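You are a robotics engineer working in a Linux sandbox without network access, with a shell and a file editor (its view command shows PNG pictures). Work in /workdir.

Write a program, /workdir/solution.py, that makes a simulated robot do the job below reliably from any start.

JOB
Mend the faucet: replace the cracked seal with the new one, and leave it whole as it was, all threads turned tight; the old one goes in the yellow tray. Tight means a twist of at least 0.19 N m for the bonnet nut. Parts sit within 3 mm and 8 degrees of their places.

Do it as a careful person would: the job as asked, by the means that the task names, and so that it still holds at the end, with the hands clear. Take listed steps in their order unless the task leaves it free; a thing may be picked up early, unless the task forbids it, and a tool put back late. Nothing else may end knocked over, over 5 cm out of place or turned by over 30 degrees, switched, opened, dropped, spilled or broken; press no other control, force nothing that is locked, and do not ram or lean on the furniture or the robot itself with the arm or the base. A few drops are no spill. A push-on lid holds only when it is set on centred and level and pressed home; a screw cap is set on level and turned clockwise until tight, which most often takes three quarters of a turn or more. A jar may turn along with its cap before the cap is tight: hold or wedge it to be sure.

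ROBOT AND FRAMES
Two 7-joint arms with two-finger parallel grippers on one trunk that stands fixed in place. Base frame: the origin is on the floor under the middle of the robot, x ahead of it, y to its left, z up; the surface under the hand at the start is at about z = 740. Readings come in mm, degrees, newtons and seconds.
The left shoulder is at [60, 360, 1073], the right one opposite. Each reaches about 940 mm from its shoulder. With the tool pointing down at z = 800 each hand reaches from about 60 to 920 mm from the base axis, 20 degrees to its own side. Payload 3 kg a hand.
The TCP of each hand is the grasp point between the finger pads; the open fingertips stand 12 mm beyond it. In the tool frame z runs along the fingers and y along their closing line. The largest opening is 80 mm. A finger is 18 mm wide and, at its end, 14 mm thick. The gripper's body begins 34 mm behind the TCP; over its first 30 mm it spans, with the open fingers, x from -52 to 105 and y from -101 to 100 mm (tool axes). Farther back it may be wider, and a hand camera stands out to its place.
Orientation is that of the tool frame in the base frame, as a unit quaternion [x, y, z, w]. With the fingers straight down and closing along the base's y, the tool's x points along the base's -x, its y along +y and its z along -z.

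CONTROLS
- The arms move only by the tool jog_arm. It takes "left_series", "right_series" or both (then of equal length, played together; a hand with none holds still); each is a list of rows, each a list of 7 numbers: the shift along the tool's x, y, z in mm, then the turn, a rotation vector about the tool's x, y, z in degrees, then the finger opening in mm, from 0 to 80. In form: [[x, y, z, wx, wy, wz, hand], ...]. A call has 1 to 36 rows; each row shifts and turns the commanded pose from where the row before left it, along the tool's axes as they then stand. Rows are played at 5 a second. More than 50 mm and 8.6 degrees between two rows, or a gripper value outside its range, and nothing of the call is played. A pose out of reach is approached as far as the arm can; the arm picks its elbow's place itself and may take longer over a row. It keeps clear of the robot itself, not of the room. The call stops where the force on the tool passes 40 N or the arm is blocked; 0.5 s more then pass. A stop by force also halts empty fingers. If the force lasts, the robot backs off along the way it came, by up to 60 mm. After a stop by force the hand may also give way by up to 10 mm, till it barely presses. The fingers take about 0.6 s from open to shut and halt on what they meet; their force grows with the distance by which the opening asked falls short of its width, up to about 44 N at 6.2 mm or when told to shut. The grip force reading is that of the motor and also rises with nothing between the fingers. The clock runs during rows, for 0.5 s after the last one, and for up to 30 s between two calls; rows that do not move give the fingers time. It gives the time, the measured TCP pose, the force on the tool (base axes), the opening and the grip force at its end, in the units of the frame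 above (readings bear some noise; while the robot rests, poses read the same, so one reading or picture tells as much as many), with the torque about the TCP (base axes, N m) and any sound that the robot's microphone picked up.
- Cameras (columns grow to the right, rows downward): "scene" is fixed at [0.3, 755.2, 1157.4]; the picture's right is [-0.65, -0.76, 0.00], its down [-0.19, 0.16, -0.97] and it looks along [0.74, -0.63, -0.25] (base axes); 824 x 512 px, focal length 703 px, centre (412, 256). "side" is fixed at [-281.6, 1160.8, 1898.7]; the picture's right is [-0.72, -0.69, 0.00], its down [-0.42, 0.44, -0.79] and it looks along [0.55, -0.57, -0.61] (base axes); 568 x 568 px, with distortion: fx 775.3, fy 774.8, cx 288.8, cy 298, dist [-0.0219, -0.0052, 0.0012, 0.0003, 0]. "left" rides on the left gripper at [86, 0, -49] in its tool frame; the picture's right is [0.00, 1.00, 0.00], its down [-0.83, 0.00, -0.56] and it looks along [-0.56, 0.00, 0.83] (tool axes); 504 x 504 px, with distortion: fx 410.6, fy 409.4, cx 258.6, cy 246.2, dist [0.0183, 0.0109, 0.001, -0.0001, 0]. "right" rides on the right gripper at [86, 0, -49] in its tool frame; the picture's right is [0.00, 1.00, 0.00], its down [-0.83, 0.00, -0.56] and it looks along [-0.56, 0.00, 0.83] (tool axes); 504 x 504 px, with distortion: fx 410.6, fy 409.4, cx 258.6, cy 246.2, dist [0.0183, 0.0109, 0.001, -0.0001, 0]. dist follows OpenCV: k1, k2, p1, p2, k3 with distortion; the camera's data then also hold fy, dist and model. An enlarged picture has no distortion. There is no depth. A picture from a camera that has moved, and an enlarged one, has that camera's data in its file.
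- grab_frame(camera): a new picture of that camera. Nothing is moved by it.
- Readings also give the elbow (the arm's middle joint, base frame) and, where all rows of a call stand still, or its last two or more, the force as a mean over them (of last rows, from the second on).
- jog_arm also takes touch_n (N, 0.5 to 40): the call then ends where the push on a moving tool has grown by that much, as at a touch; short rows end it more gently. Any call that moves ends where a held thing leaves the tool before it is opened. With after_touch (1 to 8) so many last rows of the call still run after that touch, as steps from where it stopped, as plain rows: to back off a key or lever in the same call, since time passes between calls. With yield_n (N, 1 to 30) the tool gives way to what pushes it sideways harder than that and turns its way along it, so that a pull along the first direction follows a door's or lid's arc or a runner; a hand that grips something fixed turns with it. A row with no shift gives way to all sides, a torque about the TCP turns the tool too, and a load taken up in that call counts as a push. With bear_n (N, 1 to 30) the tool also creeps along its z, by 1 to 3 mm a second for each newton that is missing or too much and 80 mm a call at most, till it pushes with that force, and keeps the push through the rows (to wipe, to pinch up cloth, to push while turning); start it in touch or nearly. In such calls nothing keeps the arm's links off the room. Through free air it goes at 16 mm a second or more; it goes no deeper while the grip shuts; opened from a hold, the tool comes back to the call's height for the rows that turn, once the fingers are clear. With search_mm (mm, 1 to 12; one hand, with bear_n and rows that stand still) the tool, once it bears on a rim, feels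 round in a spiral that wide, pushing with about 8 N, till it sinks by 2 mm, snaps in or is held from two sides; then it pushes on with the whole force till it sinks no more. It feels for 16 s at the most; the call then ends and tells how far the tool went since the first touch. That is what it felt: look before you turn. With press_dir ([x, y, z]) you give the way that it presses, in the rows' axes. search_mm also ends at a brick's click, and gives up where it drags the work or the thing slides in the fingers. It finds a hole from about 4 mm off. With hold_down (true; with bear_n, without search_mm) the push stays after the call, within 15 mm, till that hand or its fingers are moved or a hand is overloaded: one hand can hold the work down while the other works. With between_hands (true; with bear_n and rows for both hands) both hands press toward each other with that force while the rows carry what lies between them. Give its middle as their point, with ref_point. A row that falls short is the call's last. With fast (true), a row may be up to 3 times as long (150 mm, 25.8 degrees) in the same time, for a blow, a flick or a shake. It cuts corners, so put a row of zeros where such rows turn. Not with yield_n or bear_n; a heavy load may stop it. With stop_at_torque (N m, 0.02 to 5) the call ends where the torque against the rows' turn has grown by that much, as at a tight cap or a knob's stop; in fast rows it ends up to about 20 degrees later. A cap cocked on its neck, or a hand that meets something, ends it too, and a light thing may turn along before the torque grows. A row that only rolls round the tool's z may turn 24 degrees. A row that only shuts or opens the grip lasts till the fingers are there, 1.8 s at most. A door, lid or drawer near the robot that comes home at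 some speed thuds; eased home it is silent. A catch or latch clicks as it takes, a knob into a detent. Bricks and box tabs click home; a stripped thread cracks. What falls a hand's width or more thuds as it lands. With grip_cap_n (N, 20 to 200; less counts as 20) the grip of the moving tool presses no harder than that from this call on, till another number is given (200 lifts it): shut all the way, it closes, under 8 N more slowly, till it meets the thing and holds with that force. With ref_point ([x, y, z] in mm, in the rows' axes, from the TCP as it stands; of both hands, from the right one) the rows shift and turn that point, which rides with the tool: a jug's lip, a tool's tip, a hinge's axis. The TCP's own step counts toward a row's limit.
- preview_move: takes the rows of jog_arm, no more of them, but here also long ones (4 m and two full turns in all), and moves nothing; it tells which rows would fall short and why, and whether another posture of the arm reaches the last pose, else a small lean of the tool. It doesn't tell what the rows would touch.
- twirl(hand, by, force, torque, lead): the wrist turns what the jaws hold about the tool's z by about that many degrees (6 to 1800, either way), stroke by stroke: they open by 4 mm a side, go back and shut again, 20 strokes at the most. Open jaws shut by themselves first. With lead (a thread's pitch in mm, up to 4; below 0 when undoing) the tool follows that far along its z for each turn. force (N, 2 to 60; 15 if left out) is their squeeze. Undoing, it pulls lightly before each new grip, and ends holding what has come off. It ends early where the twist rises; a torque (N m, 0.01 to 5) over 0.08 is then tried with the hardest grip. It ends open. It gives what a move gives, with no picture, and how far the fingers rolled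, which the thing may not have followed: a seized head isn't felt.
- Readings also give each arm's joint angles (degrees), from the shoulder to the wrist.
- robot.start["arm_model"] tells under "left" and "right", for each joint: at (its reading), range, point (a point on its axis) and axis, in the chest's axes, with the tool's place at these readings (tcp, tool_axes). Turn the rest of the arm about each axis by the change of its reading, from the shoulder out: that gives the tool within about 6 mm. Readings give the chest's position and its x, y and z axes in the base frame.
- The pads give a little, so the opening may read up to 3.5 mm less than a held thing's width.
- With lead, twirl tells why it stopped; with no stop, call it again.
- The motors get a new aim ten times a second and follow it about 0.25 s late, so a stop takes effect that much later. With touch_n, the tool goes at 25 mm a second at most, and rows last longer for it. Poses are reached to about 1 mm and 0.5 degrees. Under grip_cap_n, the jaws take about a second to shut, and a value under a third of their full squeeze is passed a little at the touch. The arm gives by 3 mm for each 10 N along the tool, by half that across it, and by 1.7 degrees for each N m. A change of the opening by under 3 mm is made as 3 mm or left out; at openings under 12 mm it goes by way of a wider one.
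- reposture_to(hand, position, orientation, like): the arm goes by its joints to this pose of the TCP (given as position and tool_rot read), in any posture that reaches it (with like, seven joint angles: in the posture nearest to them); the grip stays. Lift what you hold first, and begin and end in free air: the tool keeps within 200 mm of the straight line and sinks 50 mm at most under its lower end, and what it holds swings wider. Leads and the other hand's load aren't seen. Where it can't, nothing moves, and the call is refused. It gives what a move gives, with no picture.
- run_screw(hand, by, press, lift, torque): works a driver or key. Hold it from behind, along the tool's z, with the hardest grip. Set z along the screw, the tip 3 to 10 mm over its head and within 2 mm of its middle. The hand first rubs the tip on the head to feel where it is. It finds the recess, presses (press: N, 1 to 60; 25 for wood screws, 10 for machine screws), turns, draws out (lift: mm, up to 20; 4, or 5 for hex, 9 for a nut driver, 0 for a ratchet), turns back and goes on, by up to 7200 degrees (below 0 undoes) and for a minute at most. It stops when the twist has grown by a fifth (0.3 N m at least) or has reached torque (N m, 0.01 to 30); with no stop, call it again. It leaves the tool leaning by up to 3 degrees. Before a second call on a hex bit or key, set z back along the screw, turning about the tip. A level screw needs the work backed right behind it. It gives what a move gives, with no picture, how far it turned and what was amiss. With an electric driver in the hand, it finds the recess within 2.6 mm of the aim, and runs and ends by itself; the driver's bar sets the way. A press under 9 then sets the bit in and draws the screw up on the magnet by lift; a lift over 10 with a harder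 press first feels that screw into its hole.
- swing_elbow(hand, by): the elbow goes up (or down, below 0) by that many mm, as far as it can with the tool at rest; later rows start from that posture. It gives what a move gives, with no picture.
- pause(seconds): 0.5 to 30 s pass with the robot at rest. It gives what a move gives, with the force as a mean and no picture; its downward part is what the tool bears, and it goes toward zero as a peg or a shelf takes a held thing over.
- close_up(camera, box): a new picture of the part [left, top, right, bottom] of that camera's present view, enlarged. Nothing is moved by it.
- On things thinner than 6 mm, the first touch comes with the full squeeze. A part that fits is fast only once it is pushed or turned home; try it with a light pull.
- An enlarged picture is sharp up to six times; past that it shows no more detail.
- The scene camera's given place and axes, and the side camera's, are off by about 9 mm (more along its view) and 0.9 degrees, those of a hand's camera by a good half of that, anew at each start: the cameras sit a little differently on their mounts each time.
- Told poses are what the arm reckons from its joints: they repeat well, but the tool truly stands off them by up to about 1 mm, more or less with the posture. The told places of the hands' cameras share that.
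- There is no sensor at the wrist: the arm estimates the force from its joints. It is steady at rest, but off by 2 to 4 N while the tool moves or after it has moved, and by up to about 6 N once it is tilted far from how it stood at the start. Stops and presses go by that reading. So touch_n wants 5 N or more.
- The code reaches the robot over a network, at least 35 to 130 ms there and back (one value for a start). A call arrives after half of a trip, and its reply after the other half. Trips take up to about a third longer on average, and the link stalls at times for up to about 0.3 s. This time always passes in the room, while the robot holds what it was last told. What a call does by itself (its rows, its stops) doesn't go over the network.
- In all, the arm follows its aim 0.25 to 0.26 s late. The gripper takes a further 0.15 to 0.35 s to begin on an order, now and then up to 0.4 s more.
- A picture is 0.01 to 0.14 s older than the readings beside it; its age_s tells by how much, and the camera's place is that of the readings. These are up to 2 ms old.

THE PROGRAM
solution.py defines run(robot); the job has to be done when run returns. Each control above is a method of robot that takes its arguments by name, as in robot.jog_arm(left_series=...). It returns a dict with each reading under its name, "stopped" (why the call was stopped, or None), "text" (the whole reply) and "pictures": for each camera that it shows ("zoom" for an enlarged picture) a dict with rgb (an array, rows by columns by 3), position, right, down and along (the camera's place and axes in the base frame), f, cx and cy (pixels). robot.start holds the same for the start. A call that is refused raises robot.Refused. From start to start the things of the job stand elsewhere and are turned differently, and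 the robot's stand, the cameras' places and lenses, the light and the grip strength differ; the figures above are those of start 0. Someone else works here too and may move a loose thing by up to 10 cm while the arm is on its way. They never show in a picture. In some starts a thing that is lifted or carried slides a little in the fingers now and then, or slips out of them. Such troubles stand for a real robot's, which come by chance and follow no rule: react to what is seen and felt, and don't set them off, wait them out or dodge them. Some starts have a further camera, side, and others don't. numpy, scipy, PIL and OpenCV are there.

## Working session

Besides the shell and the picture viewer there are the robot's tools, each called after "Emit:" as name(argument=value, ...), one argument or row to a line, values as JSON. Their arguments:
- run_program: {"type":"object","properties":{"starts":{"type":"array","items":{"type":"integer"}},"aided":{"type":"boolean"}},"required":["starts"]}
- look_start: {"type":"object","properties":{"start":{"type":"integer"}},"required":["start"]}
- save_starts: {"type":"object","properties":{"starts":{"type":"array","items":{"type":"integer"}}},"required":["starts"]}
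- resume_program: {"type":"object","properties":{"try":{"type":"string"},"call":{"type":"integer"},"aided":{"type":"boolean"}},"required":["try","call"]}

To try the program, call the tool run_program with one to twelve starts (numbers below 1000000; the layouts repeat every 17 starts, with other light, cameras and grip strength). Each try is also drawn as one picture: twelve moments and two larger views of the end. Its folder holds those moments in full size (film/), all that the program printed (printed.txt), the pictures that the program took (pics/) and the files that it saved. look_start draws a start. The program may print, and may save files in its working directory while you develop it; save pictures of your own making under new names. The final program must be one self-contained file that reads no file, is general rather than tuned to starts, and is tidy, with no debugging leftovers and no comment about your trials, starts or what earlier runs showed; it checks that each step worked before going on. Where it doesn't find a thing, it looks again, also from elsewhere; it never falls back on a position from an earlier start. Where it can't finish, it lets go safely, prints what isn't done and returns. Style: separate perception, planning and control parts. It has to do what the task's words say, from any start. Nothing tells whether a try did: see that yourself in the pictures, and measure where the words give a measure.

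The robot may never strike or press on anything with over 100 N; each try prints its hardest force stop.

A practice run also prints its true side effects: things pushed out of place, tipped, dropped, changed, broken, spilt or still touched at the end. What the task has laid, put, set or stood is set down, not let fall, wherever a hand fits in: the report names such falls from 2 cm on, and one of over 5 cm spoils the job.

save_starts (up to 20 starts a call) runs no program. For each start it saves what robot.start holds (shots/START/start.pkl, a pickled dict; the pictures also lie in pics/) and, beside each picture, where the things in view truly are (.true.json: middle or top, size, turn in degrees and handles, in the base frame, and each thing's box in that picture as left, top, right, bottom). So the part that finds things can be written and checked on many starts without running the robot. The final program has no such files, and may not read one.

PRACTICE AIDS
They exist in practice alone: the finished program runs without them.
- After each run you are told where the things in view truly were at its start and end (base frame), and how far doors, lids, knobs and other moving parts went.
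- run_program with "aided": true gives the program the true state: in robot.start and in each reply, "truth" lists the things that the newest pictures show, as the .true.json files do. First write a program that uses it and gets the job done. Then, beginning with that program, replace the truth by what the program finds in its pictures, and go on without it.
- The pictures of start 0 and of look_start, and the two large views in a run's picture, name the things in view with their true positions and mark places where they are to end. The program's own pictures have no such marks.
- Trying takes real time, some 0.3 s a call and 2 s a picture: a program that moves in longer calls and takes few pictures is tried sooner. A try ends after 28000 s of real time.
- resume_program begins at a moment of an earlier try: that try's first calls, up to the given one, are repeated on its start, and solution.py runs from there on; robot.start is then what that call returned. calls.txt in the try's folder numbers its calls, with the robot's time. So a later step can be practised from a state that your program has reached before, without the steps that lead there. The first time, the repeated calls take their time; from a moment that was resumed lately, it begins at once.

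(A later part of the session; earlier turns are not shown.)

View /workdir/v/a.png

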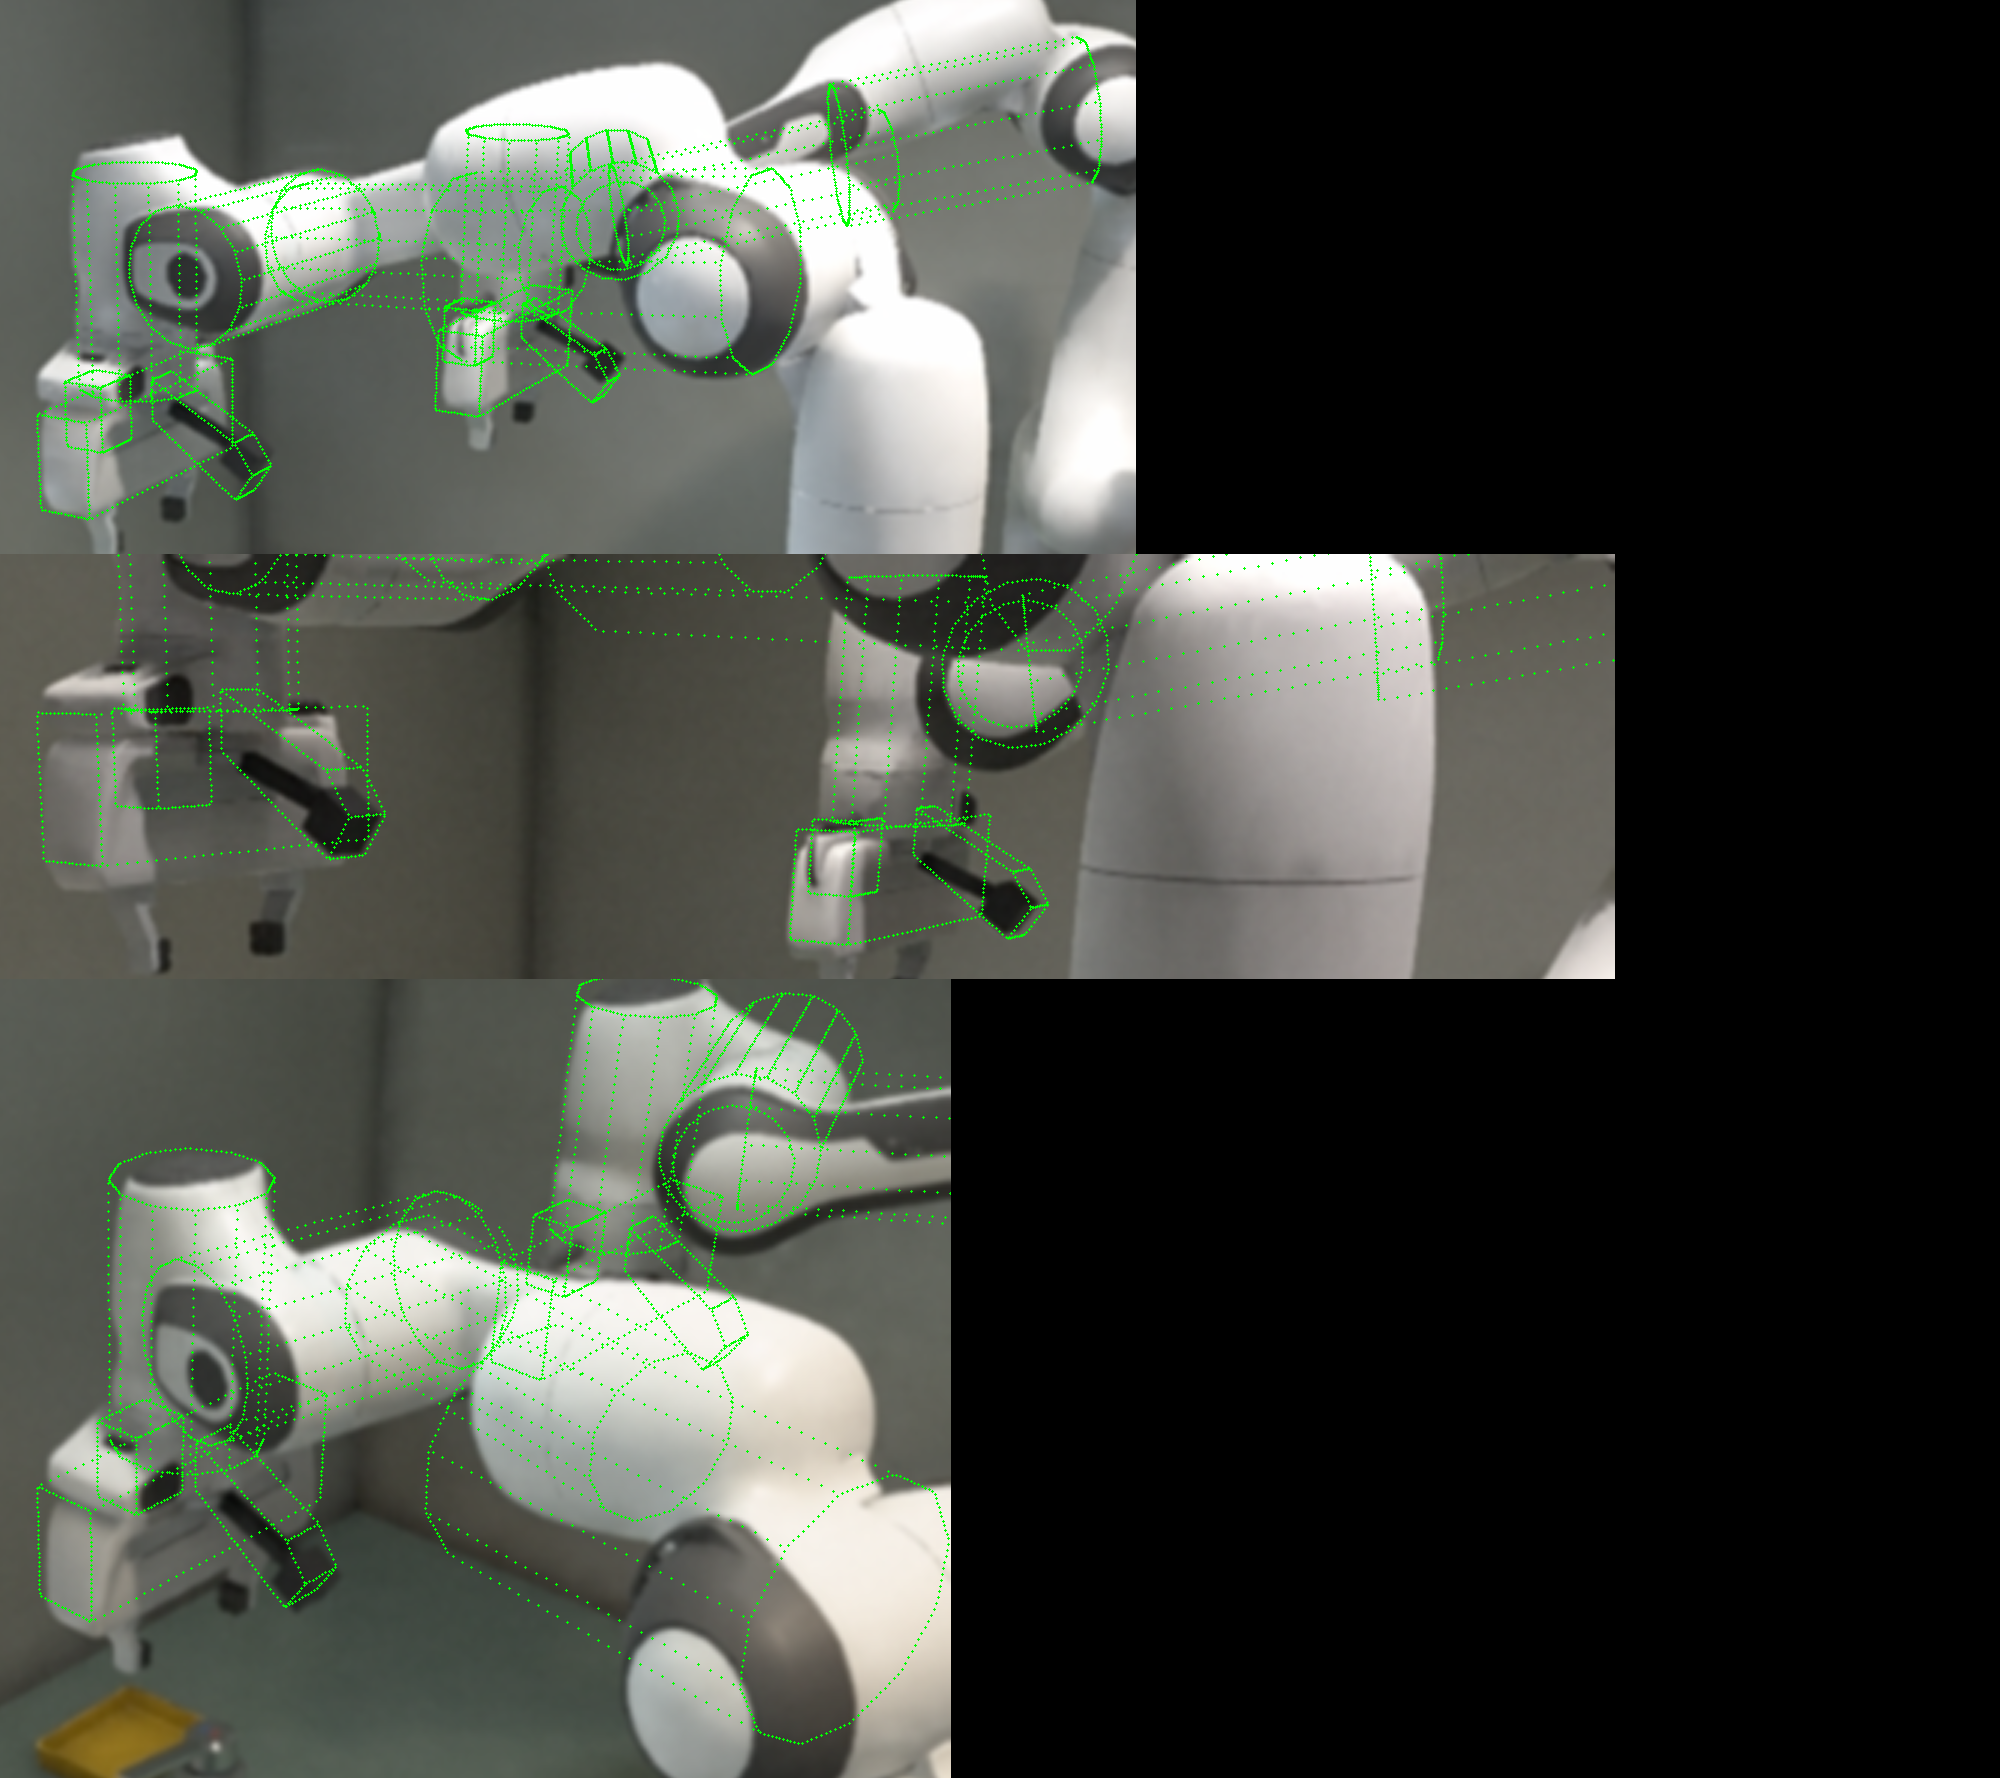

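```bash
cd /workdir; ls; ls src dev; wc -l src/*; cat src/10_geometry*
```

```text
__pycache__
dev
pics
runs
shots
solution.py
src
start0
v
vw.py
dev:
build.sh
data.py
dims.json
dims.py
ed.py
hk.sh
hooktest.py
joint.py
last.sh
lib.py
mk.sh
mounts.pkl
mounts36.pkl
ortho.py
plib.py
pr.sh
resume.sh
spy.py
stats_task.py
t_arm.py
t_cal.py
t_cal2.py
t_cls.py
t_col.py
t_col2.py
t_grid.py
t_l.py
t_leaf.py
t_leaf2.py
t_leaf3.py
t_p.py
t_p2.py
t_p3.py
t_p4.py
t_p5.py
t_p6.py
t_p7.py
t_p8.py
t_s.py
t_search.py
t_tray.py
vw.py
wrap.py
x.sh
x_drag.py
x_hose.py
x_tip.py
xlib.py

src:
10_geometry.py
15_shapes.py
20_things.py
30_perception.py
40_planning.py
50_control.py
60_skills.py
70_job.py
  100 src/10_geometry.py
  105 src/15_shapes.py
  199 src/20_things.py
  333 src/30_perception.py
  260 src/40_planning.py
   84 src/50_control.py
  237 src/60_skills.py
  230 src/70_job.py
 1548 total
from contextlib import suppress
from functools import cache
from itertools import chain, cycle, islice, product

import cv2
import numpy as np
from scipy.optimize import least_squares
from scipy.spatial import ConvexHull
from scipy.spatial.transform import Rotation

# ------------------------------------------------------------------ geometry
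# Lengths are in mm, angles in degrees, forces in N; places are in the base frame.

TABLE = 740.0
UP = np.array([0.0, 0.0, 1.0])
FLIP = np.diag([1.0, -1.0, -1.0])


def turn(vector):
    """The rotation matrix of a rotation vector."""
    return Rotation.from_rotvec(vector, degrees=True).as_matrix()


def turn_vector(matrix):
    return Rotation.from_matrix(matrix).as_rotvec(degrees=True)


def unit(vector):
    return vector / np.maximum(np.linalg.norm(vector, axis=-1, keepdims=True), 1e-9)


def wrap(angle, period=360.0):
    return (angle + period / 2) % period - period / 2


def bearing(vector):
    return np.degrees(np.arctan2(vector[1], vector[0]))


def swing(a, b):
    """The shortest turn that takes the unit vector a to b, as a rotation vector."""
    axis = np.cross(a, b)
    return unit(axis) * np.degrees(np.arctan2(np.linalg.norm(axis), a @ b))


class Pose:
    """A place p and an orientation R."""

    def __init__(self, p=(0, 0, 0), R=np.eye(3)):
        self.p, self.R = np.array(p, float), np.array(R, float)

    def __matmul__(self, other):
        return Pose(self.carry(other.p), self.R @ other.R)

    def inverse(self):
        return Pose(-self.R.T @ self.p, self.R.T)

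    def carry(self, points):
        """Points of this frame, in the frame above."""
        return np.asarray(points) @ self.R.T + self.p

    def local(self, points):
        """Points of the frame above, in this frame."""
        return (np.asarray(points) - self.p) @ self.R

    def moved(self, shift):
        return Pose(self.p + shift, self.R)

    def raised(self, height):
        return self.moved(UP * height)

    def at_height(self, z):
        return self.raised(z - self.p[2])

    def turned(self, vector, pivot=None):
        pivot = self.p if pivot is None else pivot
        R = turn(vector)
        return Pose(pivot + R @ (self.p - pivot), R @ self.R)

    def near(self, other, distance, angle):
        return (np.linalg.norm(self.p - other.p) < distance
                and np.linalg.norm(turn_vector(self.R @ other.R.T)) < angle)

    @property
    def heading(self):
        return bearing(self.R[:, 0])

    @property
    def tilt(self):
        return np.linalg.norm(swing(UP, self.R[:, 2]))


def upright(point, heading=0.0):
    return Pose(point, turn(UP * heading))


def tool_pose(point, heading, lean=0.0):
    """Fingers down, the camera's side toward heading; a lean raises that side."""
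    return Pose(point, turn(UP * heading) @ turn([0, -lean, 0]) @ FLIP)
```

```bash
cd /workdir; cat src/15_shapes* src/20_things*
```

```text
class Solid:
    """The convex hull of some corners, in one colour."""

    def __init__(self, corners, colour):
        self.corners, self.colour = np.array(corners, float), colour
        self.low, self.high = self.corners.min(0), self.corners.max(0)
        hull = ConvexHull(self.corners)
        self.planes = np.unique(hull.equations.round(5), axis=0)
        marks = []
        for face, neighbours in enumerate(hull.neighbors):
            for k, other in enumerate(neighbours):
                normals = hull.equations[[face, other], :3]
                if other > face and normals[0] @ normals[1] < 0.9999:
                    a, b = self.corners[np.delete(hull.simplices[face], k)]
                    length = np.linalg.norm(b - a)
                    count = int(min(length / 3 + 1, 30)) * (length > 0.3)
                    marks += [(a + (b - a) * (i + 0.5) / count, unit(b - a), *normals) for i in range(count)]
        self.marks = np.array(marks)

    def holds(self, points, margin):
        """Whether any of the points lies in it, or within the margin of it."""
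        near = points[((points > self.low - margin) & (points < self.high + margin)).all(1)]
        return len(near) > 0 and (near @ self.planes[:, :3].T + self.planes[:, 3]).max(1).min() < margin

    def hit(self, eye, rays):
        """For each ray from the eye: how far it runs to this solid, and the normal there."""
        slope = rays @ self.planes[:, :3].T
        run = -(self.planes[:, :3] @ eye + self.planes[:, 3]) / np.where(slope == 0, 1e-12, slope)
        entries = np.where(slope < 0, run, -np.inf)
        entry, leaving = entries.max(1), np.where(slope < 0, np.inf, run).min(1)
        return np.where((entry < leaving) & (entry > 0), entry, np.inf), self.planes[entries.argmax(1), :3]


def rod(a, b, width, colour, end_width=None, sides=32):
    """A round or many-sided bar from a to b; plain numbers are heights on the z axis."""
    a, b = (UP * end if np.isscalar(end) else np.array(end, float) for end in (a, b))
    angles = (np.arange(sides) + 0.5) * 2 * np.pi / sides
    rim = np.c_[np.cos(angles), np.sin(angles), 0 * angles] @ turn(swing(UP, unit(b - a))).T / 2
    return Solid([*(a + rim * width), *(b + rim * (end_width or width))], colour)


def block(xs, ys, zs, colour):
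    return Solid([(x, y, z) for x in xs for y in ys for z in zs], colour)


def spot(x, y, z, width, colour=None, sides=24):
    """A mark or the mouth of a hole on a level face."""
    return rod((x, y, z - 0.05), (x, y, z + 0.05), width, colour, sides=sides)


class Shape:
    """Solids that move as one. berth is the room to leave round them; where their own edges are too
    soft to be seen, those of a hull stand in."""

    def __init__(self, *solids, berth=0.0, hull=None):
        self.solids, self.berth = solids, berth
        self.corners = np.vstack([solid.corners for solid in solids])
        self.marks = np.vstack([solid.marks for solid in ([hull] if hull else solids)])
        self.low, self.high = self.corners.min(0), self.corners.max(0)
        self.middle = (self.low + self.high) / 2
        self.radius = np.linalg.norm(self.corners - self.middle, axis=1).max()

    def placed(self, pose):
        return [Solid(pose.carry(solid.corners), solid.colour) for solid in self.solids]

    def lowest(self, pose):
        return pose.carry(self.corners)[:, 2].min()

    def resting(self, pose, level=TABLE):
        """The pose, raised or lowered till the shape just touches that level."""
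        return pose.raised(level - self.lowest(pose))

    def pierced(self, other, pose, margin):
        """Whether an edge of the other shape, at this pose in our frame, comes within the margin."""
        corners = pose.carry(other.corners)
        if (corners.min(0) > self.high + margin).any() or (corners.max(0) < self.low - margin).any():
            return False
        points = np.vstack([corners, pose.carry(other.marks[::2, 0])])
        points = points[((points > self.low - margin) & (points < self.high + margin)).all(1)]
        return len(points) > 0 and any(solid.holds(points, margin) for solid in self.solids)

    def meets(self, pose, other, other_pose, margin):
        margin += self.berth + other.berth
        apart = np.linalg.norm(pose.carry(self.middle) - other_pose.carry(other.middle))
        if apart > self.radius + other.radius + margin:
            return False
        between = pose.inverse() @ other_pose
        return self.pierced(other, between, margin) or other.pierced(self, between.inverse(), margin)

    def hit(self, pose, eye, rays):
        """For each ray from the eye: how far it runs to the shape, the solid it meets, the normal."""
        runs, normals = zip(*(solid.hit(pose.local(eye), rays @ pose.R) for solid in self.solids))
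        first, every = np.argmin(runs, axis=0), np.arange(len(rays))
        return np.array(runs)[first, every], first, np.array(normals)[first, every] @ pose.R.T

    def edges(self, pose, eye):
        """Points on the outline and the creases that face the eye, and their directions."""
        points, directions, left, right = self.marks.transpose(1, 0, 2)
        sight = unit(pose.local(eye) - points)
        facing = np.array([(left * sight).sum(1), (right * sight).sum(1)])
        crease = (left * right).sum(1) < 0.93
        chosen = np.where(crease, facing.max(0) > 0.1, facing.prod(0) < 0)
        return points[chosen], directions[chosen]


# -------------------------------------------------------------------- things
# Each shape stands on z = 0 with its axis along z; the faucet's spout and lever point along x.

def seal(colour):
    holes = [spot(x, y, z, width) for z in (0, 9.2)
             for x, y, width in ((0, 11, 5.7), (0, -11, 5.7), (8.5, 0, 7.5), (-8.5, 0, 7.5))]
    return Shape(rod(0, 9.2, 34.1, colour), *holes)


def ring(foot):
    return [rod(foot, foot + 8.3, 34.6, "red"), spot(0, 0, foot, 22.3), spot(0, 0, foot + 8.3, 22.3)]


def stand(side):
    """Half of the faucet's stand: a leg, a foot and a hose."""
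    tip, cuff = (33 * side, -145, 6.5), (30 * side, -129, 6.5)
    return [block((44.3 * side, 49.5 * side), (-44.7, 44.7), (0, 42), "navy"),
            block((49.5 * side, 76 * side), (-44.7, 44.7), (0, 4.3), "navy"),
            rod((12 * side, -35, 12), cuff, 10, "grey", sides=20),
            rod(cuff, tip, 13, "red" if side > 0 else "blue", sides=20)]


def tray():
    """A floor and four walls that flare a little, in a hull with round corners."""
    flares = ((0, 3), (24, 0))
    walls = [Solid(upright((0, 0, 0), heading).carry([(far - inward - flare, side * (half - flare - 4), z)
                   for (z, flare), inward, side in product(flares, (0.3, 3), (1, -1))]), "brass")
             for far, half, heading in ((64, 50, 0), (50, 64, 90), (64, 50, 180), (50, 64, 270))]
    hull = Solid([(x * (55 - flare + 9 * np.cos(angle)), y * (41 - flare + 9 * np.sin(angle)), z)
                  for (z, flare), x, y, angle in product(flares, (1, -1), (1, -1), np.linspace(0, np.pi / 2, 6))], None)
    return Shape(block((-59, 59), (-45, 45), (0, 4.5), "brass"), *walls, berth=2.5, hull=hull)


SEAT = Shape(rod(97.6, 116, 39, "brass"), spot(7.7, 0, 116, 6.8), spot(-7.7, 0, 116, 6.8),
             *[rod((0, y, 116), (0, y, 130.5), 5, "brass", sides=20) for y in (11, -11)])
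BODY = Shape(block((-44.3, 44.3), (-44.7, 44.7), (37, 42), "navy"), *stand(1), *stand(-1),
             rod(42, 44.3, 62, None), rod(42, 97.6, 55, "chrome"), *SEAT.solids,
             rod((20, 0, 74), (180, 0, 104), 20.3, "chrome", sides=20),
             rod((178, 0, 68), (178, 0, 108), 22, None, sides=20))
CARTRIDGE = Shape(rod(0, 7.8, 35, None), rod(7.8, 31.4, 35, "grey"), rod(31.4, 40.8, 21.7, "grey"),
                  block((-4.4, 4.4), (-4.4, 4.4), (40.8, 69), "brass"))
RINGED_CARTRIDGE = Shape(*CARTRIDGE.solids, *ring(31.4))
NUT = Shape(rod(0, 63.7, 48.1, "brass", sides=12), rod(63.7, 65, 48.1, "brass", 46.2, sides=12),
            spot(0, 0, 65, 23.8, sides=12), spot(0, 0, 0, 41, sides=12))
SLEEVE = Shape(rod(0, 72.3, 56.1, "chrome"), rod(72.3, 78.4, 56.1, "chrome", 46.1),
               rod(78.4, 80.3, 46.1, "chrome", 21), spot(0, 0, 80.3, 20.5), spot(0, 0, 0, 51))
HANDLE = Shape(rod(0, 20.1, 39.2, "chrome"), rod(20.1, 24.2, 39.2, "chrome", 30.1),
               Solid([(x, y, top - down) for x, top in ((10, 20.9), (91.7, 35.9))
                      for y in (-8, 8) for down in (0, 5.8)], "chrome"),
               spot(0, 5, 24.2, 5.4, "red"), spot(0, -5, 24.2, 5.4, "blue"))
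LEAFLET = Shape(Solid([(x + back, y, z) for x, z in ((-96, 0), (52, 265))
                       for y in (-210, 210) for back in (0, 2)], "grey"),
                block((-94, 96), (-210, 210), (0, 2), "grey"), berth=8)

# The gripper in its tool frame; the wrist and the forearm, each along its own axis.
CAMERA = np.array([86.0, 0.0, -49.0])
FINGER = Shape(block((-9, 9), (0, 14), (-12, 12), None),
               Solid([(x, y, z) for x in (-10, 10) for y, z in ((1, -12), (15, -5), (1, -36), (27, -36))], None))
HAND = Shape(block((-21, 21), (-101, 101), (-105, -34), None), block((-53, -21), (-20, 20), (-105, -55), None),
             Solid([(x, y, z) for x, z in ((105, -56), (91, -35), (69, -50), (90, -78), (20, -115), (20, -85))
                    for y in (-14, 14)], None),
             rod(-105, -260, 90, None, sides=12))
WRIST = Shape(rod(-58, 112, 97, None, sides=16), rod(112, 131, 97, None, 72, sides=16))
FOREARM = Shape(rod((85, 0, 0), (60, 0, 220), 84, None, sides=12), rod(190, 390, 120, None, sides=12))


def fingers(pose, gap):
    return [(FINGER, pose @ upright((0, side * gap / 2, 0), 90 - side * 90)) for side in (1, -1)]


STANDING, LYING, INVERTED = (0, 0, 0), (0, 90, 0), (180, 0, 0)
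PITCH, THREAD_LENGTH = 1.5, 6.3


class Thing:
    """Something in the room: its shape, the colour to find it by, and its pose once that is known.
    rests are the turns that lay it in the ways it may lie; it looks alike every period degrees, and
    spread is the range of headings that it may stand at."""

    def __init__(self, name, shape, colour, period=360, rests=(STANDING,), spread=360):
        self.name, self.shape, self.colour, self.period, self.rests = name, shape, colour, period, rests
        self.shapes, self.spread = [shape], min(spread, period)
        self.pose, self.fitted, self.lost_near = None, False, None

    @property
    def middle(self):
        return self.pose.carry(self.shape.middle)

    def put(self, pose, fitted=False):
        self.pose, self.fitted, self.lost_near = pose, fitted, None

    def lose(self, place):
        self.pose, self.fitted, self.lost_near = None, False, place

    def postures(self, rest, place, level):
        """The poses in which it may rest in that way, with its middle over that place."""
        tipped = Pose(R=turn(rest))
        spread = self.spread if abs(tipped.R[2, 2]) > 0.9 else 360
        for heading in np.arange(0, spread, 20) - spread // 2:
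            pose = tipped.turned(UP * heading)
            yield self.shape.resting(pose.moved(place - pose.carry(self.shape.middle)), level)

    def upward(self, rest, near):
        """Its own direction that points up in that rest; where it can roll, the one nearest to near."""
        rolls = rest is LYING and self.period < 360
        return unit(near * (1, 1, 0) + (1e-6, 0, 0)) if rolls else turn(rest)[2]

    def settled(self, pose, level):
        """How it comes to rest on that level when it is let go at this pose."""
        now = pose.R[2]
        up = max((self.upward(rest, now) for rest in self.rests), key=lambda up: up @ now)
        return self.shape.resting(pose.turned(swing(pose.R @ up, UP), pose.carry(self.shape.middle)), level)

    def spun(self, pose):
        """The pose turned about its axis in those ways that only small marks tell apart."""
        spins = np.arange(15, self.period, 15) if self.period < 360 and self.shape.radius < 60 else []
        return [pose @ upright((0, 0, 0), wrap(spin, self.period)) for spin in spins]


class Part(Thing):
    """A part of the faucet. seat is the height of its foot when fitted, and it fits alike every key
    degrees. grips are the heights on it where the fingers may take it, the usual one first; it is
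    width wide there, and the fingers are told to close to squeeze."""

    def __init__(self, *looks, seat, grips, width, squeeze=0.0, key=None):
        super().__init__(*looks)
        self.seat, self.grips, self.width, self.squeeze = Pose(UP * seat), grips, width, squeeze
        self.key = key or self.period
        self.opening = min(width + 22, 80)


class Bench:
    """What is known of the table and of all that stands on it."""

    def __init__(self):
        two_ways, three_ways = (STANDING, LYING), (STANDING, LYING, INVERTED)
        on_edge = [turn_vector(turn((0, 7, 0)) @ turn((angle, 0, 0))) for angle in (90, -90)]
        on_its_back = turn_vector(turn((0, -6, 0)) @ turn(INVERTED))
        self.faucet = Thing("faucet", BODY, "navy")
        self.tray = Thing("tray", tray(), "brass", 180)
        self.leaflet = Thing("leaflet", LEAFLET, "grey", spread=160)
        self.old_seal = Part("cracked seal", seal("brown"), "brown", 180, two_ways,
                             seat=116, grips=[14], width=34, squeeze=31)
        self.new_seal = Part("new seal", seal("blue"), "blue", 180, two_ways,
                             seat=116, grips=[13.5], width=34, squeeze=32)
        self.cartridge = Part("cartridge", RINGED_CARTRIDGE, "brass", 90, two_ways,
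                              seat=125, grips=[38, 33, 20], width=35, key=360)
        self.ring = Part("ring", Shape(*ring(0)), "red", 1, two_ways,
                         seat=156.4, grips=[13.5], width=34.6, squeeze=32)
        self.nut = Part("nut", NUT, "brass", 30, three_ways, seat=104, grips=[59, 47, 32, 18, 6], width=48)
        self.sleeve = Part("sleeve", SLEEVE, "grey", 1, three_ways, seat=98, grips=[75.5, 62, 40, 18, 5], width=56)
        self.handle = Part("handle", HANDLE, "grey", 360, [STANDING, *on_edge, on_its_back],
                           seat=181, grips=[15, 1], width=39)
        self.cartridge.shapes.append(CARTRIDGE)
        self.handle.seat = Pose((-0.3, 0, 180.4), turn((0, 4, 0)))
        self.parts = [self.old_seal, self.new_seal, self.cartridge, self.ring, self.nut, self.sleeve, self.handle]
        self.things = [self.faucet, self.tray, self.leaflet, *self.parts]
        self.whole = Thing("faucet", Shape(*BODY.solids, *SLEEVE.placed(self.sleeve.seat),
                                           *HANDLE.placed(self.handle.seat)), "navy")
        self.bounds, self.walls = None, []

    def enclose(self, bounds):
        """Notes the table's bounds; a wall may stand at each of its sides but the robot's."""
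        (_, right), (far, left) = self.bounds = bounds
        spans = [((far - 20, far + 300), (right, left)),
                 ((-500, far), (right - 300, right + 10)), ((-500, far), (left - 10, left + 300))]
        self.walls = [(Shape(block(xs, ys, (TABLE, 2000), "grey"), berth=15), Pose()) for xs, ys in spans]

    def known(self, but=None):
        """The shape and pose of everything whose place is known."""
        return self.walls + [(thing.shape, thing.pose) for thing in self.things
                             if thing.pose is not None and thing is not but]

    def seat(self, part):
        return self.faucet.pose @ part.seat

    def seat_is_open(self, part):
        """Whether the parts that go under it are fitted, and none of those that go over it."""
        if part not in self.parts:
            return False
        fitted = [other for other in self.parts if other.fitted]
        if self.cartridge.fitted and self.cartridge.shape is RINGED_CARTRIDGE:
            fitted.append(self.ring)
        return len(fitted) == max(self.parts.index(part) - 1, 0)

    def seated(self, part):
        """Whether the part was seen to be all the way down and square on its seat."""
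        off = self.seat(part).inverse() @ part.pose
        askew = wrap(off.heading, part.period) if part.key > 30 else 0
        return part.fitted and np.linalg.norm(off.p) < 2.3 and off.tilt < 5 and abs(askew) < 6

    def in_tray(self, point):
        return self.tray.pose is not None and (np.abs(self.tray.pose.local(point)) < (55, 40, 30)).all()

    def level(self, point):
        """The height of what lies under a point near the table."""
        return TABLE + 4.5 * self.in_tray(point)
```

```bash
cd /workdir; cat src/30_perception*
```

```text
# ---------------------------------------------------------------- perception

# Each colour's range of greenness and of warmth, as log ratios counted from the table's own.
COLOURS = {
    "table": ((-0.045, 0.2), (-0.2, 0.25)),
    "grey": ((-0.25, -0.05), (-0.17, 0.33)),
    "navy": ((-0.25, 0.0), (-0.7, -0.13)),
    "blue": ((-0.3, 0.4), (-4.0, -0.55)),
    "red": ((-3.0, -0.35), (0.4, 4.0)),
    "brown": ((-0.25, 0.03), (0.3, 1.1)),
    "brass": ((0.06, 2.0), (0.5, 4.0)),
}
SHADES = {**{name: name for name in COLOURS}, "chrome": "grey"}
NUMBERS = {name: list(COLOURS).index(shade) for name, shade in SHADES.items()}


class Camera:
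    """A hand's camera: how it sits off its told place, and the tint in which it shows the table."""

    def __init__(self):
        self.mount, self.cast = Pose(), None

    def balance(self, tints):
        """Takes the cast out of a picture's tints; the first picture has to show mostly table."""
        if self.cast is None:
            pixels = tints.reshape(-1, 2)
            self.cast = np.median(pixels[pixels[:, 0] > np.percentile(pixels[:, 0], 30)], axis=0)
        return tints - self.cast


class View:
    """One picture freed of distortion, its camera's pose, and the fingers that stand in it."""

    def __init__(self, picture, camera, fingers=()):
        self.focus = np.array([picture["f"], picture.get("fy", picture["f"])])
        self.centre = np.array([picture["cx"], picture["cy"]])
        axes = np.transpose([picture["right"], picture["down"], picture["along"]])
        self.told = Pose(picture["position"], Rotation.from_matrix(axes).as_matrix())
        self.camera, self.fingers = self.told @ camera.mount, list(fingers)
        lens = np.eye(3)
        lens[[0, 1], [0, 1]], lens[:2, 2] = self.focus, self.centre
        rgb = cv2.undistort(np.float32(picture["rgb"]), lens, np.array(picture.get("dist", [0.0] * 5)))
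        self.size = np.array(rgb.shape[1::-1])
        self.image = cv2.GaussianBlur(np.log(rgb + 30), (0, 0), 0.8)
        red, green, blue = cv2.split(np.log(cv2.GaussianBlur(rgb, (0, 0), 1.5) + 4))
        self.tints = camera.balance(np.dstack([green - (red + blue) / 2, red - blue]))
        hidden = [self.cover(pose.carry(solid.corners)) for shape, pose in self.fingers for solid in shape.solids]
        self.colours = {name: self.likeness(*ranges) * ~np.any(hidden, axis=0) for name, ranges in COLOURS.items()}

    def likeness(self, greenness, warmth):
        """For each pixel, from 1 (well within these ranges) to -1."""
        low, high = np.transpose([greenness, warmth])
        within = np.minimum(self.tints - low, high - self.tints) / (0.02, 0.08)
        return np.float32(within.min(2).clip(-1, 1))

    def project(self, points):
        """The pixels of points, and how many pixels a millimetre spans there."""
        local = self.camera.local(points)
        depth = np.maximum(local[..., 2], 1e-3)
        return local[..., :2] / depth[..., None] * self.focus + self.centre, self.focus[0] / depth

    def holds(self, pixels):
        return ((pixels > 5) & (pixels < self.size - 6)).all(-1)

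    def cover(self, corners):
        """The pixels that a convex solid with these corners covers, and a few more round them."""
        ahead = self.camera.local(corners)[:, 2] - 15
        front, back = corners[ahead > 0], corners[ahead <= 0]
        share = ahead[ahead > 0, None] / (ahead[ahead > 0, None] - ahead[ahead <= 0])
        cuts = front[:, None] + share[..., None] * (back - front[:, None])
        mask = np.zeros(self.size[::-1], np.uint8)
        if len(front):
            hull = cv2.convexHull(np.int32(self.project(np.vstack([front, *cuts]))[0]))
            cv2.polylines(cv2.fillConvexPoly(mask, hull, 1), [hull], True, 1, 9)
        return mask > 0

    def nearest(self, things, rays):
        """How far each ray runs till it meets a finger or one of the placed shapes."""
        runs = [shape.hit(pose, self.camera.p, rays)[0] for shape, pose in [*self.fingers, *things]]
        return np.min([np.full(len(rays), np.inf), *runs], axis=0)


def sample(image, pixels):
    pixels = np.float32(pixels)
    return cv2.remap(image, pixels[..., 0], pixels[..., 1], cv2.INTER_LINEAR, borderMode=cv2.BORDER_REPLICATE)


class Outline:
    """A shape's visible edges in a view, each point paired with the sharp edge nearest to it."""

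    def __init__(self, view, shape, pose, others, reach):
        points, directions = shape.edges(pose, view.camera.p)
        sight = pose.carry(points) - view.camera.p
        pixels, scale = view.project(pose.carry(points))
        seen = view.holds(pixels)
        seen[seen] = (view.nearest([(shape, pose), *others], unit(sight[seen]))
                      > np.linalg.norm(sight[seen], axis=1) - 0.5)
        self.view, self.points = view, points[seen]
        pixels, scale = pixels[seen], scale[seen]
        along = unit(view.project(pose.carry(self.points + directions[seen]))[0] - pixels)
        self.normals = along[:, ::-1] * (1, -1)
        self.targets, self.weights = pixels, np.zeros(len(pixels))
        if len(pixels):
            spread = np.maximum(reach * scale, 1.5)
            offsets, self.weights = self.search(pixels, along, spread)
            self.targets = pixels + self.normals * offsets[:, None]
        self.grain = np.maximum(0.15 * scale, 0.5)

    def search(self, pixels, along, spread):
        """Looks across the edges; a shadow's soft border is told from a thing's by its width."""
        half = int(min(2.5 * spread.max(), 50)) + 6
        steps = np.arange(-half, half + 1)
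        across = pixels[:, None] + self.normals[:, None] * steps[:, None]
        profiles = np.mean([sample(self.view.image, across + along[:, None] * k) for k in (-2, 0, 2)], axis=0)
        slopes = np.gradient(profiles, axis=1)
        soft = cv2.GaussianBlur(slopes, (17, 1), 4.0)
        tint = slopes - slopes.mean(2, keepdims=True)
        strength = np.linalg.norm(slopes - soft + 1.5 * tint, axis=2) * ((slopes * (slopes - soft)).sum(2) > 0)
        before, here, after = strength[:, :-2], strength[:, 1:-1], strength[:, 2:]
        merit = (here / (here + 0.04) * np.exp(-(steps[1:-1] / spread[:, None]) ** 2 / 2)
                 * (here >= before) * (here > after) * self.view.holds(across[:, 1:-1]))
        best = np.arange(len(pixels)), merit.argmax(1)
        before, here, after = before[best], here[best], after[best]
        finer = (after - before) / (2 * np.maximum(2 * here - before - after, 1e-6))
        return steps[1:-1][best[1]] + finer.clip(-1, 1), (merit[best] > 0) * here ** 2 / (here ** 2 + 0.025 ** 2)

    def misses(self, pose):
        pixels = self.view.project(pose.carry(self.points))[0]
        return ((pixels - self.targets) * self.normals).sum(1) / self.grain


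def fit_outline(views, shape, pose, slack, others=(), reaches=(3.0, 2.0, 1.2, 0.8, 0.5)):
    """Draws a pose onto the edges in the views; slack is how far it may shift and turn.
    Returns the pose and the share of its edges that the pictures bear out."""
    def posed(by):
        shift, twist = (by * slack).reshape(2, 3)
        return pose.turned(twist, pose.carry(shape.middle)).moved(shift)

    def misses(by):
        place = posed(by)
        return np.concatenate([outline.misses(place) for outline in outlines])

    change, ones = np.zeros(6), np.eye(6)
    for reach in reaches:
        outlines = [Outline(view, shape, posed(change), others, reach) for view in views]
        trust = np.concatenate([outline.weights for outline in outlines])
        for _ in range(3):
            miss = misses(change)
            slopes = np.transpose([(misses(change + step) - miss) / 1e-3 for step in ones * 1e-3])
            weighted = slopes.T * 0.1 * trust / (1 + (miss / (3 * reach)) ** 2) ** 2
            change = change - np.linalg.solve(weighted @ slopes + ones, weighted @ miss + change)
    return posed(change), trust @ np.exp(-(misses(change) / 2.5) ** 2) / max(len(trust), 30)


def best(fits):
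    return max(fits, key=lambda fit: fit[1])


class Evidence:
    """A view's colours, less what the things already known account for."""

    def __init__(self, view, known):
        self.view, self.known = view, known
        maps = {name: image.copy() for name, image in view.colours.items()}
        for shape, pose in known:
            for solid in shape.solids:
                covered = view.cover(pose.carry(solid.corners))
                names = [SHADES[solid.colour]] if solid.colour else ["grey", "navy", "brown"]
                for name in names + ["navy"] * (solid.colour == "chrome"):
                    np.maximum(maps["table"], view.colours[name], out=maps["table"], where=covered)
                    np.minimum(maps[name], 0, out=maps[name], where=covered)
        self.maps = np.pad([maps[name] for name in COLOURS], ((0, 0), (1, 1), (1, 1)))

    def at(self, points, colours):
        """How well each point shows the colour of that number; 0 outside the picture."""
        pixels = (self.view.project(points)[0] + 1.5).clip(0, self.view.size + 1).astype(int)
        return self.maps[colours, pixels[..., 1], pixels[..., 0]]

    def merit(self, shape, pose, shifts):
        """For each shift of the pose: does the shape show its colours, with the table's round it?"""
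        eye, middle = self.view.camera.p, pose.carry(shape.middle)
        pixel, scale = self.view.project(middle)
        if scale > 20 or (np.abs(pixel - self.view.centre) > self.view.size / 2 + scale * shape.radius).any():
            return np.zeros(len(shifts))
        side = np.linspace(-1.25, 1.25, 36) * shape.radius
        sheet = np.stack([*np.meshgrid(side, side), np.zeros((36, 36))], -1).reshape(-1, 3)
        rays = unit(Pose(middle, turn(swing(UP, unit(eye - middle)))).carry(sheet) - eye)
        runs, solids, normals = shape.hit(pose, eye, rays)
        inside = np.isfinite(runs)
        around = (cv2.dilate(np.uint8(inside.reshape(36, 36)), np.ones((5, 5))).ravel() > 0) & ~inside
        runs[~inside] = np.linalg.norm(middle - eye)
        colours = np.array([solid.colour or "" for solid in shape.solids])[solids]
        mirrored = rays[:, 2] - 2 * (rays * normals).sum(1) * normals[:, 2]
        inside &= (colours != "") & ((colours != "chrome") | (mirrored > 0.15))
        weights = 0.7 * inside / max(inside.sum(), 1) + 0.3 * around / max(around.sum(), 1)
        used = np.flatnonzero(weights)
        used = used[self.view.nearest(self.known, rays[used]) > runs[used] - 8]
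        numbers = [NUMBERS[colours[i] if inside[i] else "table"] for i in used]
        points = eye + rays[used] * runs[used, None]
        return self.at(points + shifts[:, None], np.array(numbers, int)) @ weights[used]


def square(half, count):
    """A level grid of shifts."""
    side = np.linspace(-half, half, count)
    return np.array([(x, y, 0) for x in side for y in side])


def level_grid(bounds, z):
    xs, ys = (np.arange(low, high, 5.0) for low, high in zip(*bounds))
    return np.stack(np.meshgrid(xs, ys, z, indexing="ij"), -1)[:, :, 0]


def table_bounds(views):
    """The lowest and the highest x and y of the table top, as far as the views show it."""
    grid = level_grid([(0, -1200), (1500, 1200)], TABLE)
    shown = np.max([Evidence(view, []).at(grid, NUMBERS["table"]) for view in views], axis=0) > 0.5
    _, patches = cv2.connectedComponents(cv2.morphologyEx(np.uint8(shown), cv2.MORPH_OPEN, np.ones((9, 9))))
    top = grid[patches == np.bincount(patches.ravel())[1:].argmax() + 1, :2]
    return np.percentile(top, (0.3, 99.7), axis=0)


def likely_places(evidence, thing, bounds, count):
    """The places within the bounds where the most of the thing's colour is unaccounted for."""
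    grid, size = level_grid(bounds, TABLE + min(thing.shape.middle[2], 40)), min(thing.shape.radius, 150)
    shown = np.max([item.at(grid, NUMBERS[thing.colour]) for item in evidence], axis=0).clip(0)
    shown = cv2.GaussianBlur(shown, (0, 0), size / 15, borderType=cv2.BORDER_CONSTANT)
    places = []
    while len(places) < count and shown.max() > 0.05:
        places.append(grid.reshape(-1, 3)[shown.argmax()])
        shown[np.linalg.norm(grid - places[-1], axis=2) < 1.2 * size] = 0
    return places


def match_colours(evidence, shape, guesses, span, turn_span):
    """Slides and turns the guesses to where the colours agree best; gives (pose, merit), best first."""
    def slid(pose, shifts):
        merit = sum(item.merit(shape, pose, shifts) for item in evidence)
        return pose.moved(shifts[merit.argmax()]), merit.max()

    fits = sorted((slid(guess, square(span, 15)) for guess in guesses), key=lambda fit: -fit[1])[:5]
    for share in (0.5, 0.25, 0.12):
        fits = [best(slid(pose.turned(UP * angle, pose.carry(shape.middle)), square(span * share / 2, 7))
                     for angle in {-share * turn_span, 0.0, share * turn_span}) for pose, _ in fits]
    return sorted(fits, key=lambda fit: -fit[1])[:3]


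def fit_thing(views, thing, guesses, slack, known):
    """The best fit of a thing from any of the guesses, turned about its axis as its marks show."""
    reaches = np.array([4.0, 2.5, 1.5, 0.9, 0.5]) * max(thing.shape.radius / 80, 1)
    pose, support = best(fit_outline(views, thing.shape, guess, slack, known, reaches) for guess in guesses)
    spins = [fit_outline(views, thing.shape, spun, slack, known, reaches[2:]) for spun in thing.spun(pose)]
    return best([(pose, support + 0.005), *spins])


def colour_merit(evidence, thing, pose):
    return max(item.merit(thing.shape, pose, np.zeros((1, 3)))[0] for item in evidence)


def fit_resting(evidence, thing, guesses):
    """Fits a thing that rests near one of the guesses, and scores it by its edges and its colours.
    Several views may also show that a part lies propped on something."""
    views, known = [item.view for item in evidence], evidence[0].known
    slack = (5, 5, 0.5, 0.3, 0.3, 10) if abs(guesses[0].R[2, 2]) > 0.999 else (5, 5, 1.5, 5, 5, 10)
    pose, support = fit_thing(views, thing, guesses, slack, known)
    if len(views) > 1 and isinstance(thing, Part):
        propped, propped_support = fit_outline(views, thing.shape, pose, (5, 5, 4, 12, 12, 12), known, (6, 4, 2, 1, 0.5))
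        if propped_support > support + 0.12 and thing.shape.lowest(propped) > TABLE - 2:
            pose, support = propped, propped_support
    return pose, support * colour_merit(evidence, thing, pose)


def identify(views, thing, known, bounds, level=TABLE):
    """Where within the bounds the thing most likely rests, and its score there."""
    evidence = [Evidence(view, known) for view in views]
    places, matches = likely_places(evidence, thing, bounds, 3), []
    for rest in thing.rests:
        guesses = [pose for place in places for pose in thing.postures(rest, place, level)]
        matches += match_colours(evidence, thing.shape, guesses, min(0.8 * thing.shape.radius, 120), 20)
    least = 0.6 * max([merit for _, merit in matches], default=0)
    return best([(None, 0.0), *(fit_resting(evidence, thing, [pose]) for pose, merit in matches if merit > least)])


def track(view, thing, known):
    """The pose and score of a thing that should rest about where it was seen or put."""
    evidence = [Evidence(view, known)]
    nearby, _ = match_colours(evidence, thing.shape, [thing.pose], 14, 8)[0]
    return fit_resting(evidence, thing, [thing.pose, nearby])


def fit_stacked(views, part, guesses, known, slack=(0.5, 0.5, 3, 2, 2, 6)):
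    """The pose and score of a part on the faucet; its score is nil where the colours speak against it."""
    pose, support = fit_thing(views, part, guesses, slack, known)
    return pose, support * (colour_merit([Evidence(view, known) for view in views], part, pose) > -0.05)


def fit_held(view, part, pose, known):
    """The pose and score of a part that should be in the fingers, but may have slid in them."""
    guesses = [pose.raised(height) for height in (0, -4, -9)]
    return best(fit_outline([view], part.shape, guess, (3, 3, 3, 3, 3, 5), known) for guess in guesses)


def calibrate(views, shape, pose, slack):
    """From one camera's views of an upright shape from several sides: the camera's true mount, the
    shape's pose (slack is how far it may shift), and how well the pictures bear them out."""
    def posed(by):
        mount = Pose(by[:3] * (4, 4, 6), turn(by[3:6] * 0.45))
        return mount, pose.turned(UP * by[6] * slack / 3).moved((*by[7:] * slack, 0))

    def misses(by):
        mount, place = posed(by)
        return np.concatenate([by, *(weight * ((told @ mount).carry(points) - place.carry(anchors)).ravel()
                                     for told, points, weight in sightings)])

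    anchors = np.array([(-40, -40, 20), (40, -40, 170), (40, 40, 20), (-40, 40, 170)])
    change = np.zeros(9)
    for _ in range(2):
        mount, place = posed(change)
        sightings = []
        for view in views:
            view.camera = view.told @ mount
            guesses = place, match_colours([Evidence(view, [])], shape, [place], 20, 0)[0][0]
            own, support = best(fit_outline([view], shape, guess, (8, 8, 8, 0.3, 0.3, 1), (), (7, 5, 3, 2, 1.2, 0.7))
                                for guess in guesses)
            weight = 1400 * support ** 3 / np.linalg.norm(own.p - view.camera.p)
            sightings.append((view.told, view.camera.local(own.carry(anchors)), weight))
        change = least_squares(misses, change, loss="soft_l1").x
    mount, place = posed(change)
    for view in views:
        view.camera = view.told @ mount
    return mount, place, fit_outline(views, shape, place, np.zeros(6), (), [0.7])[1]
```

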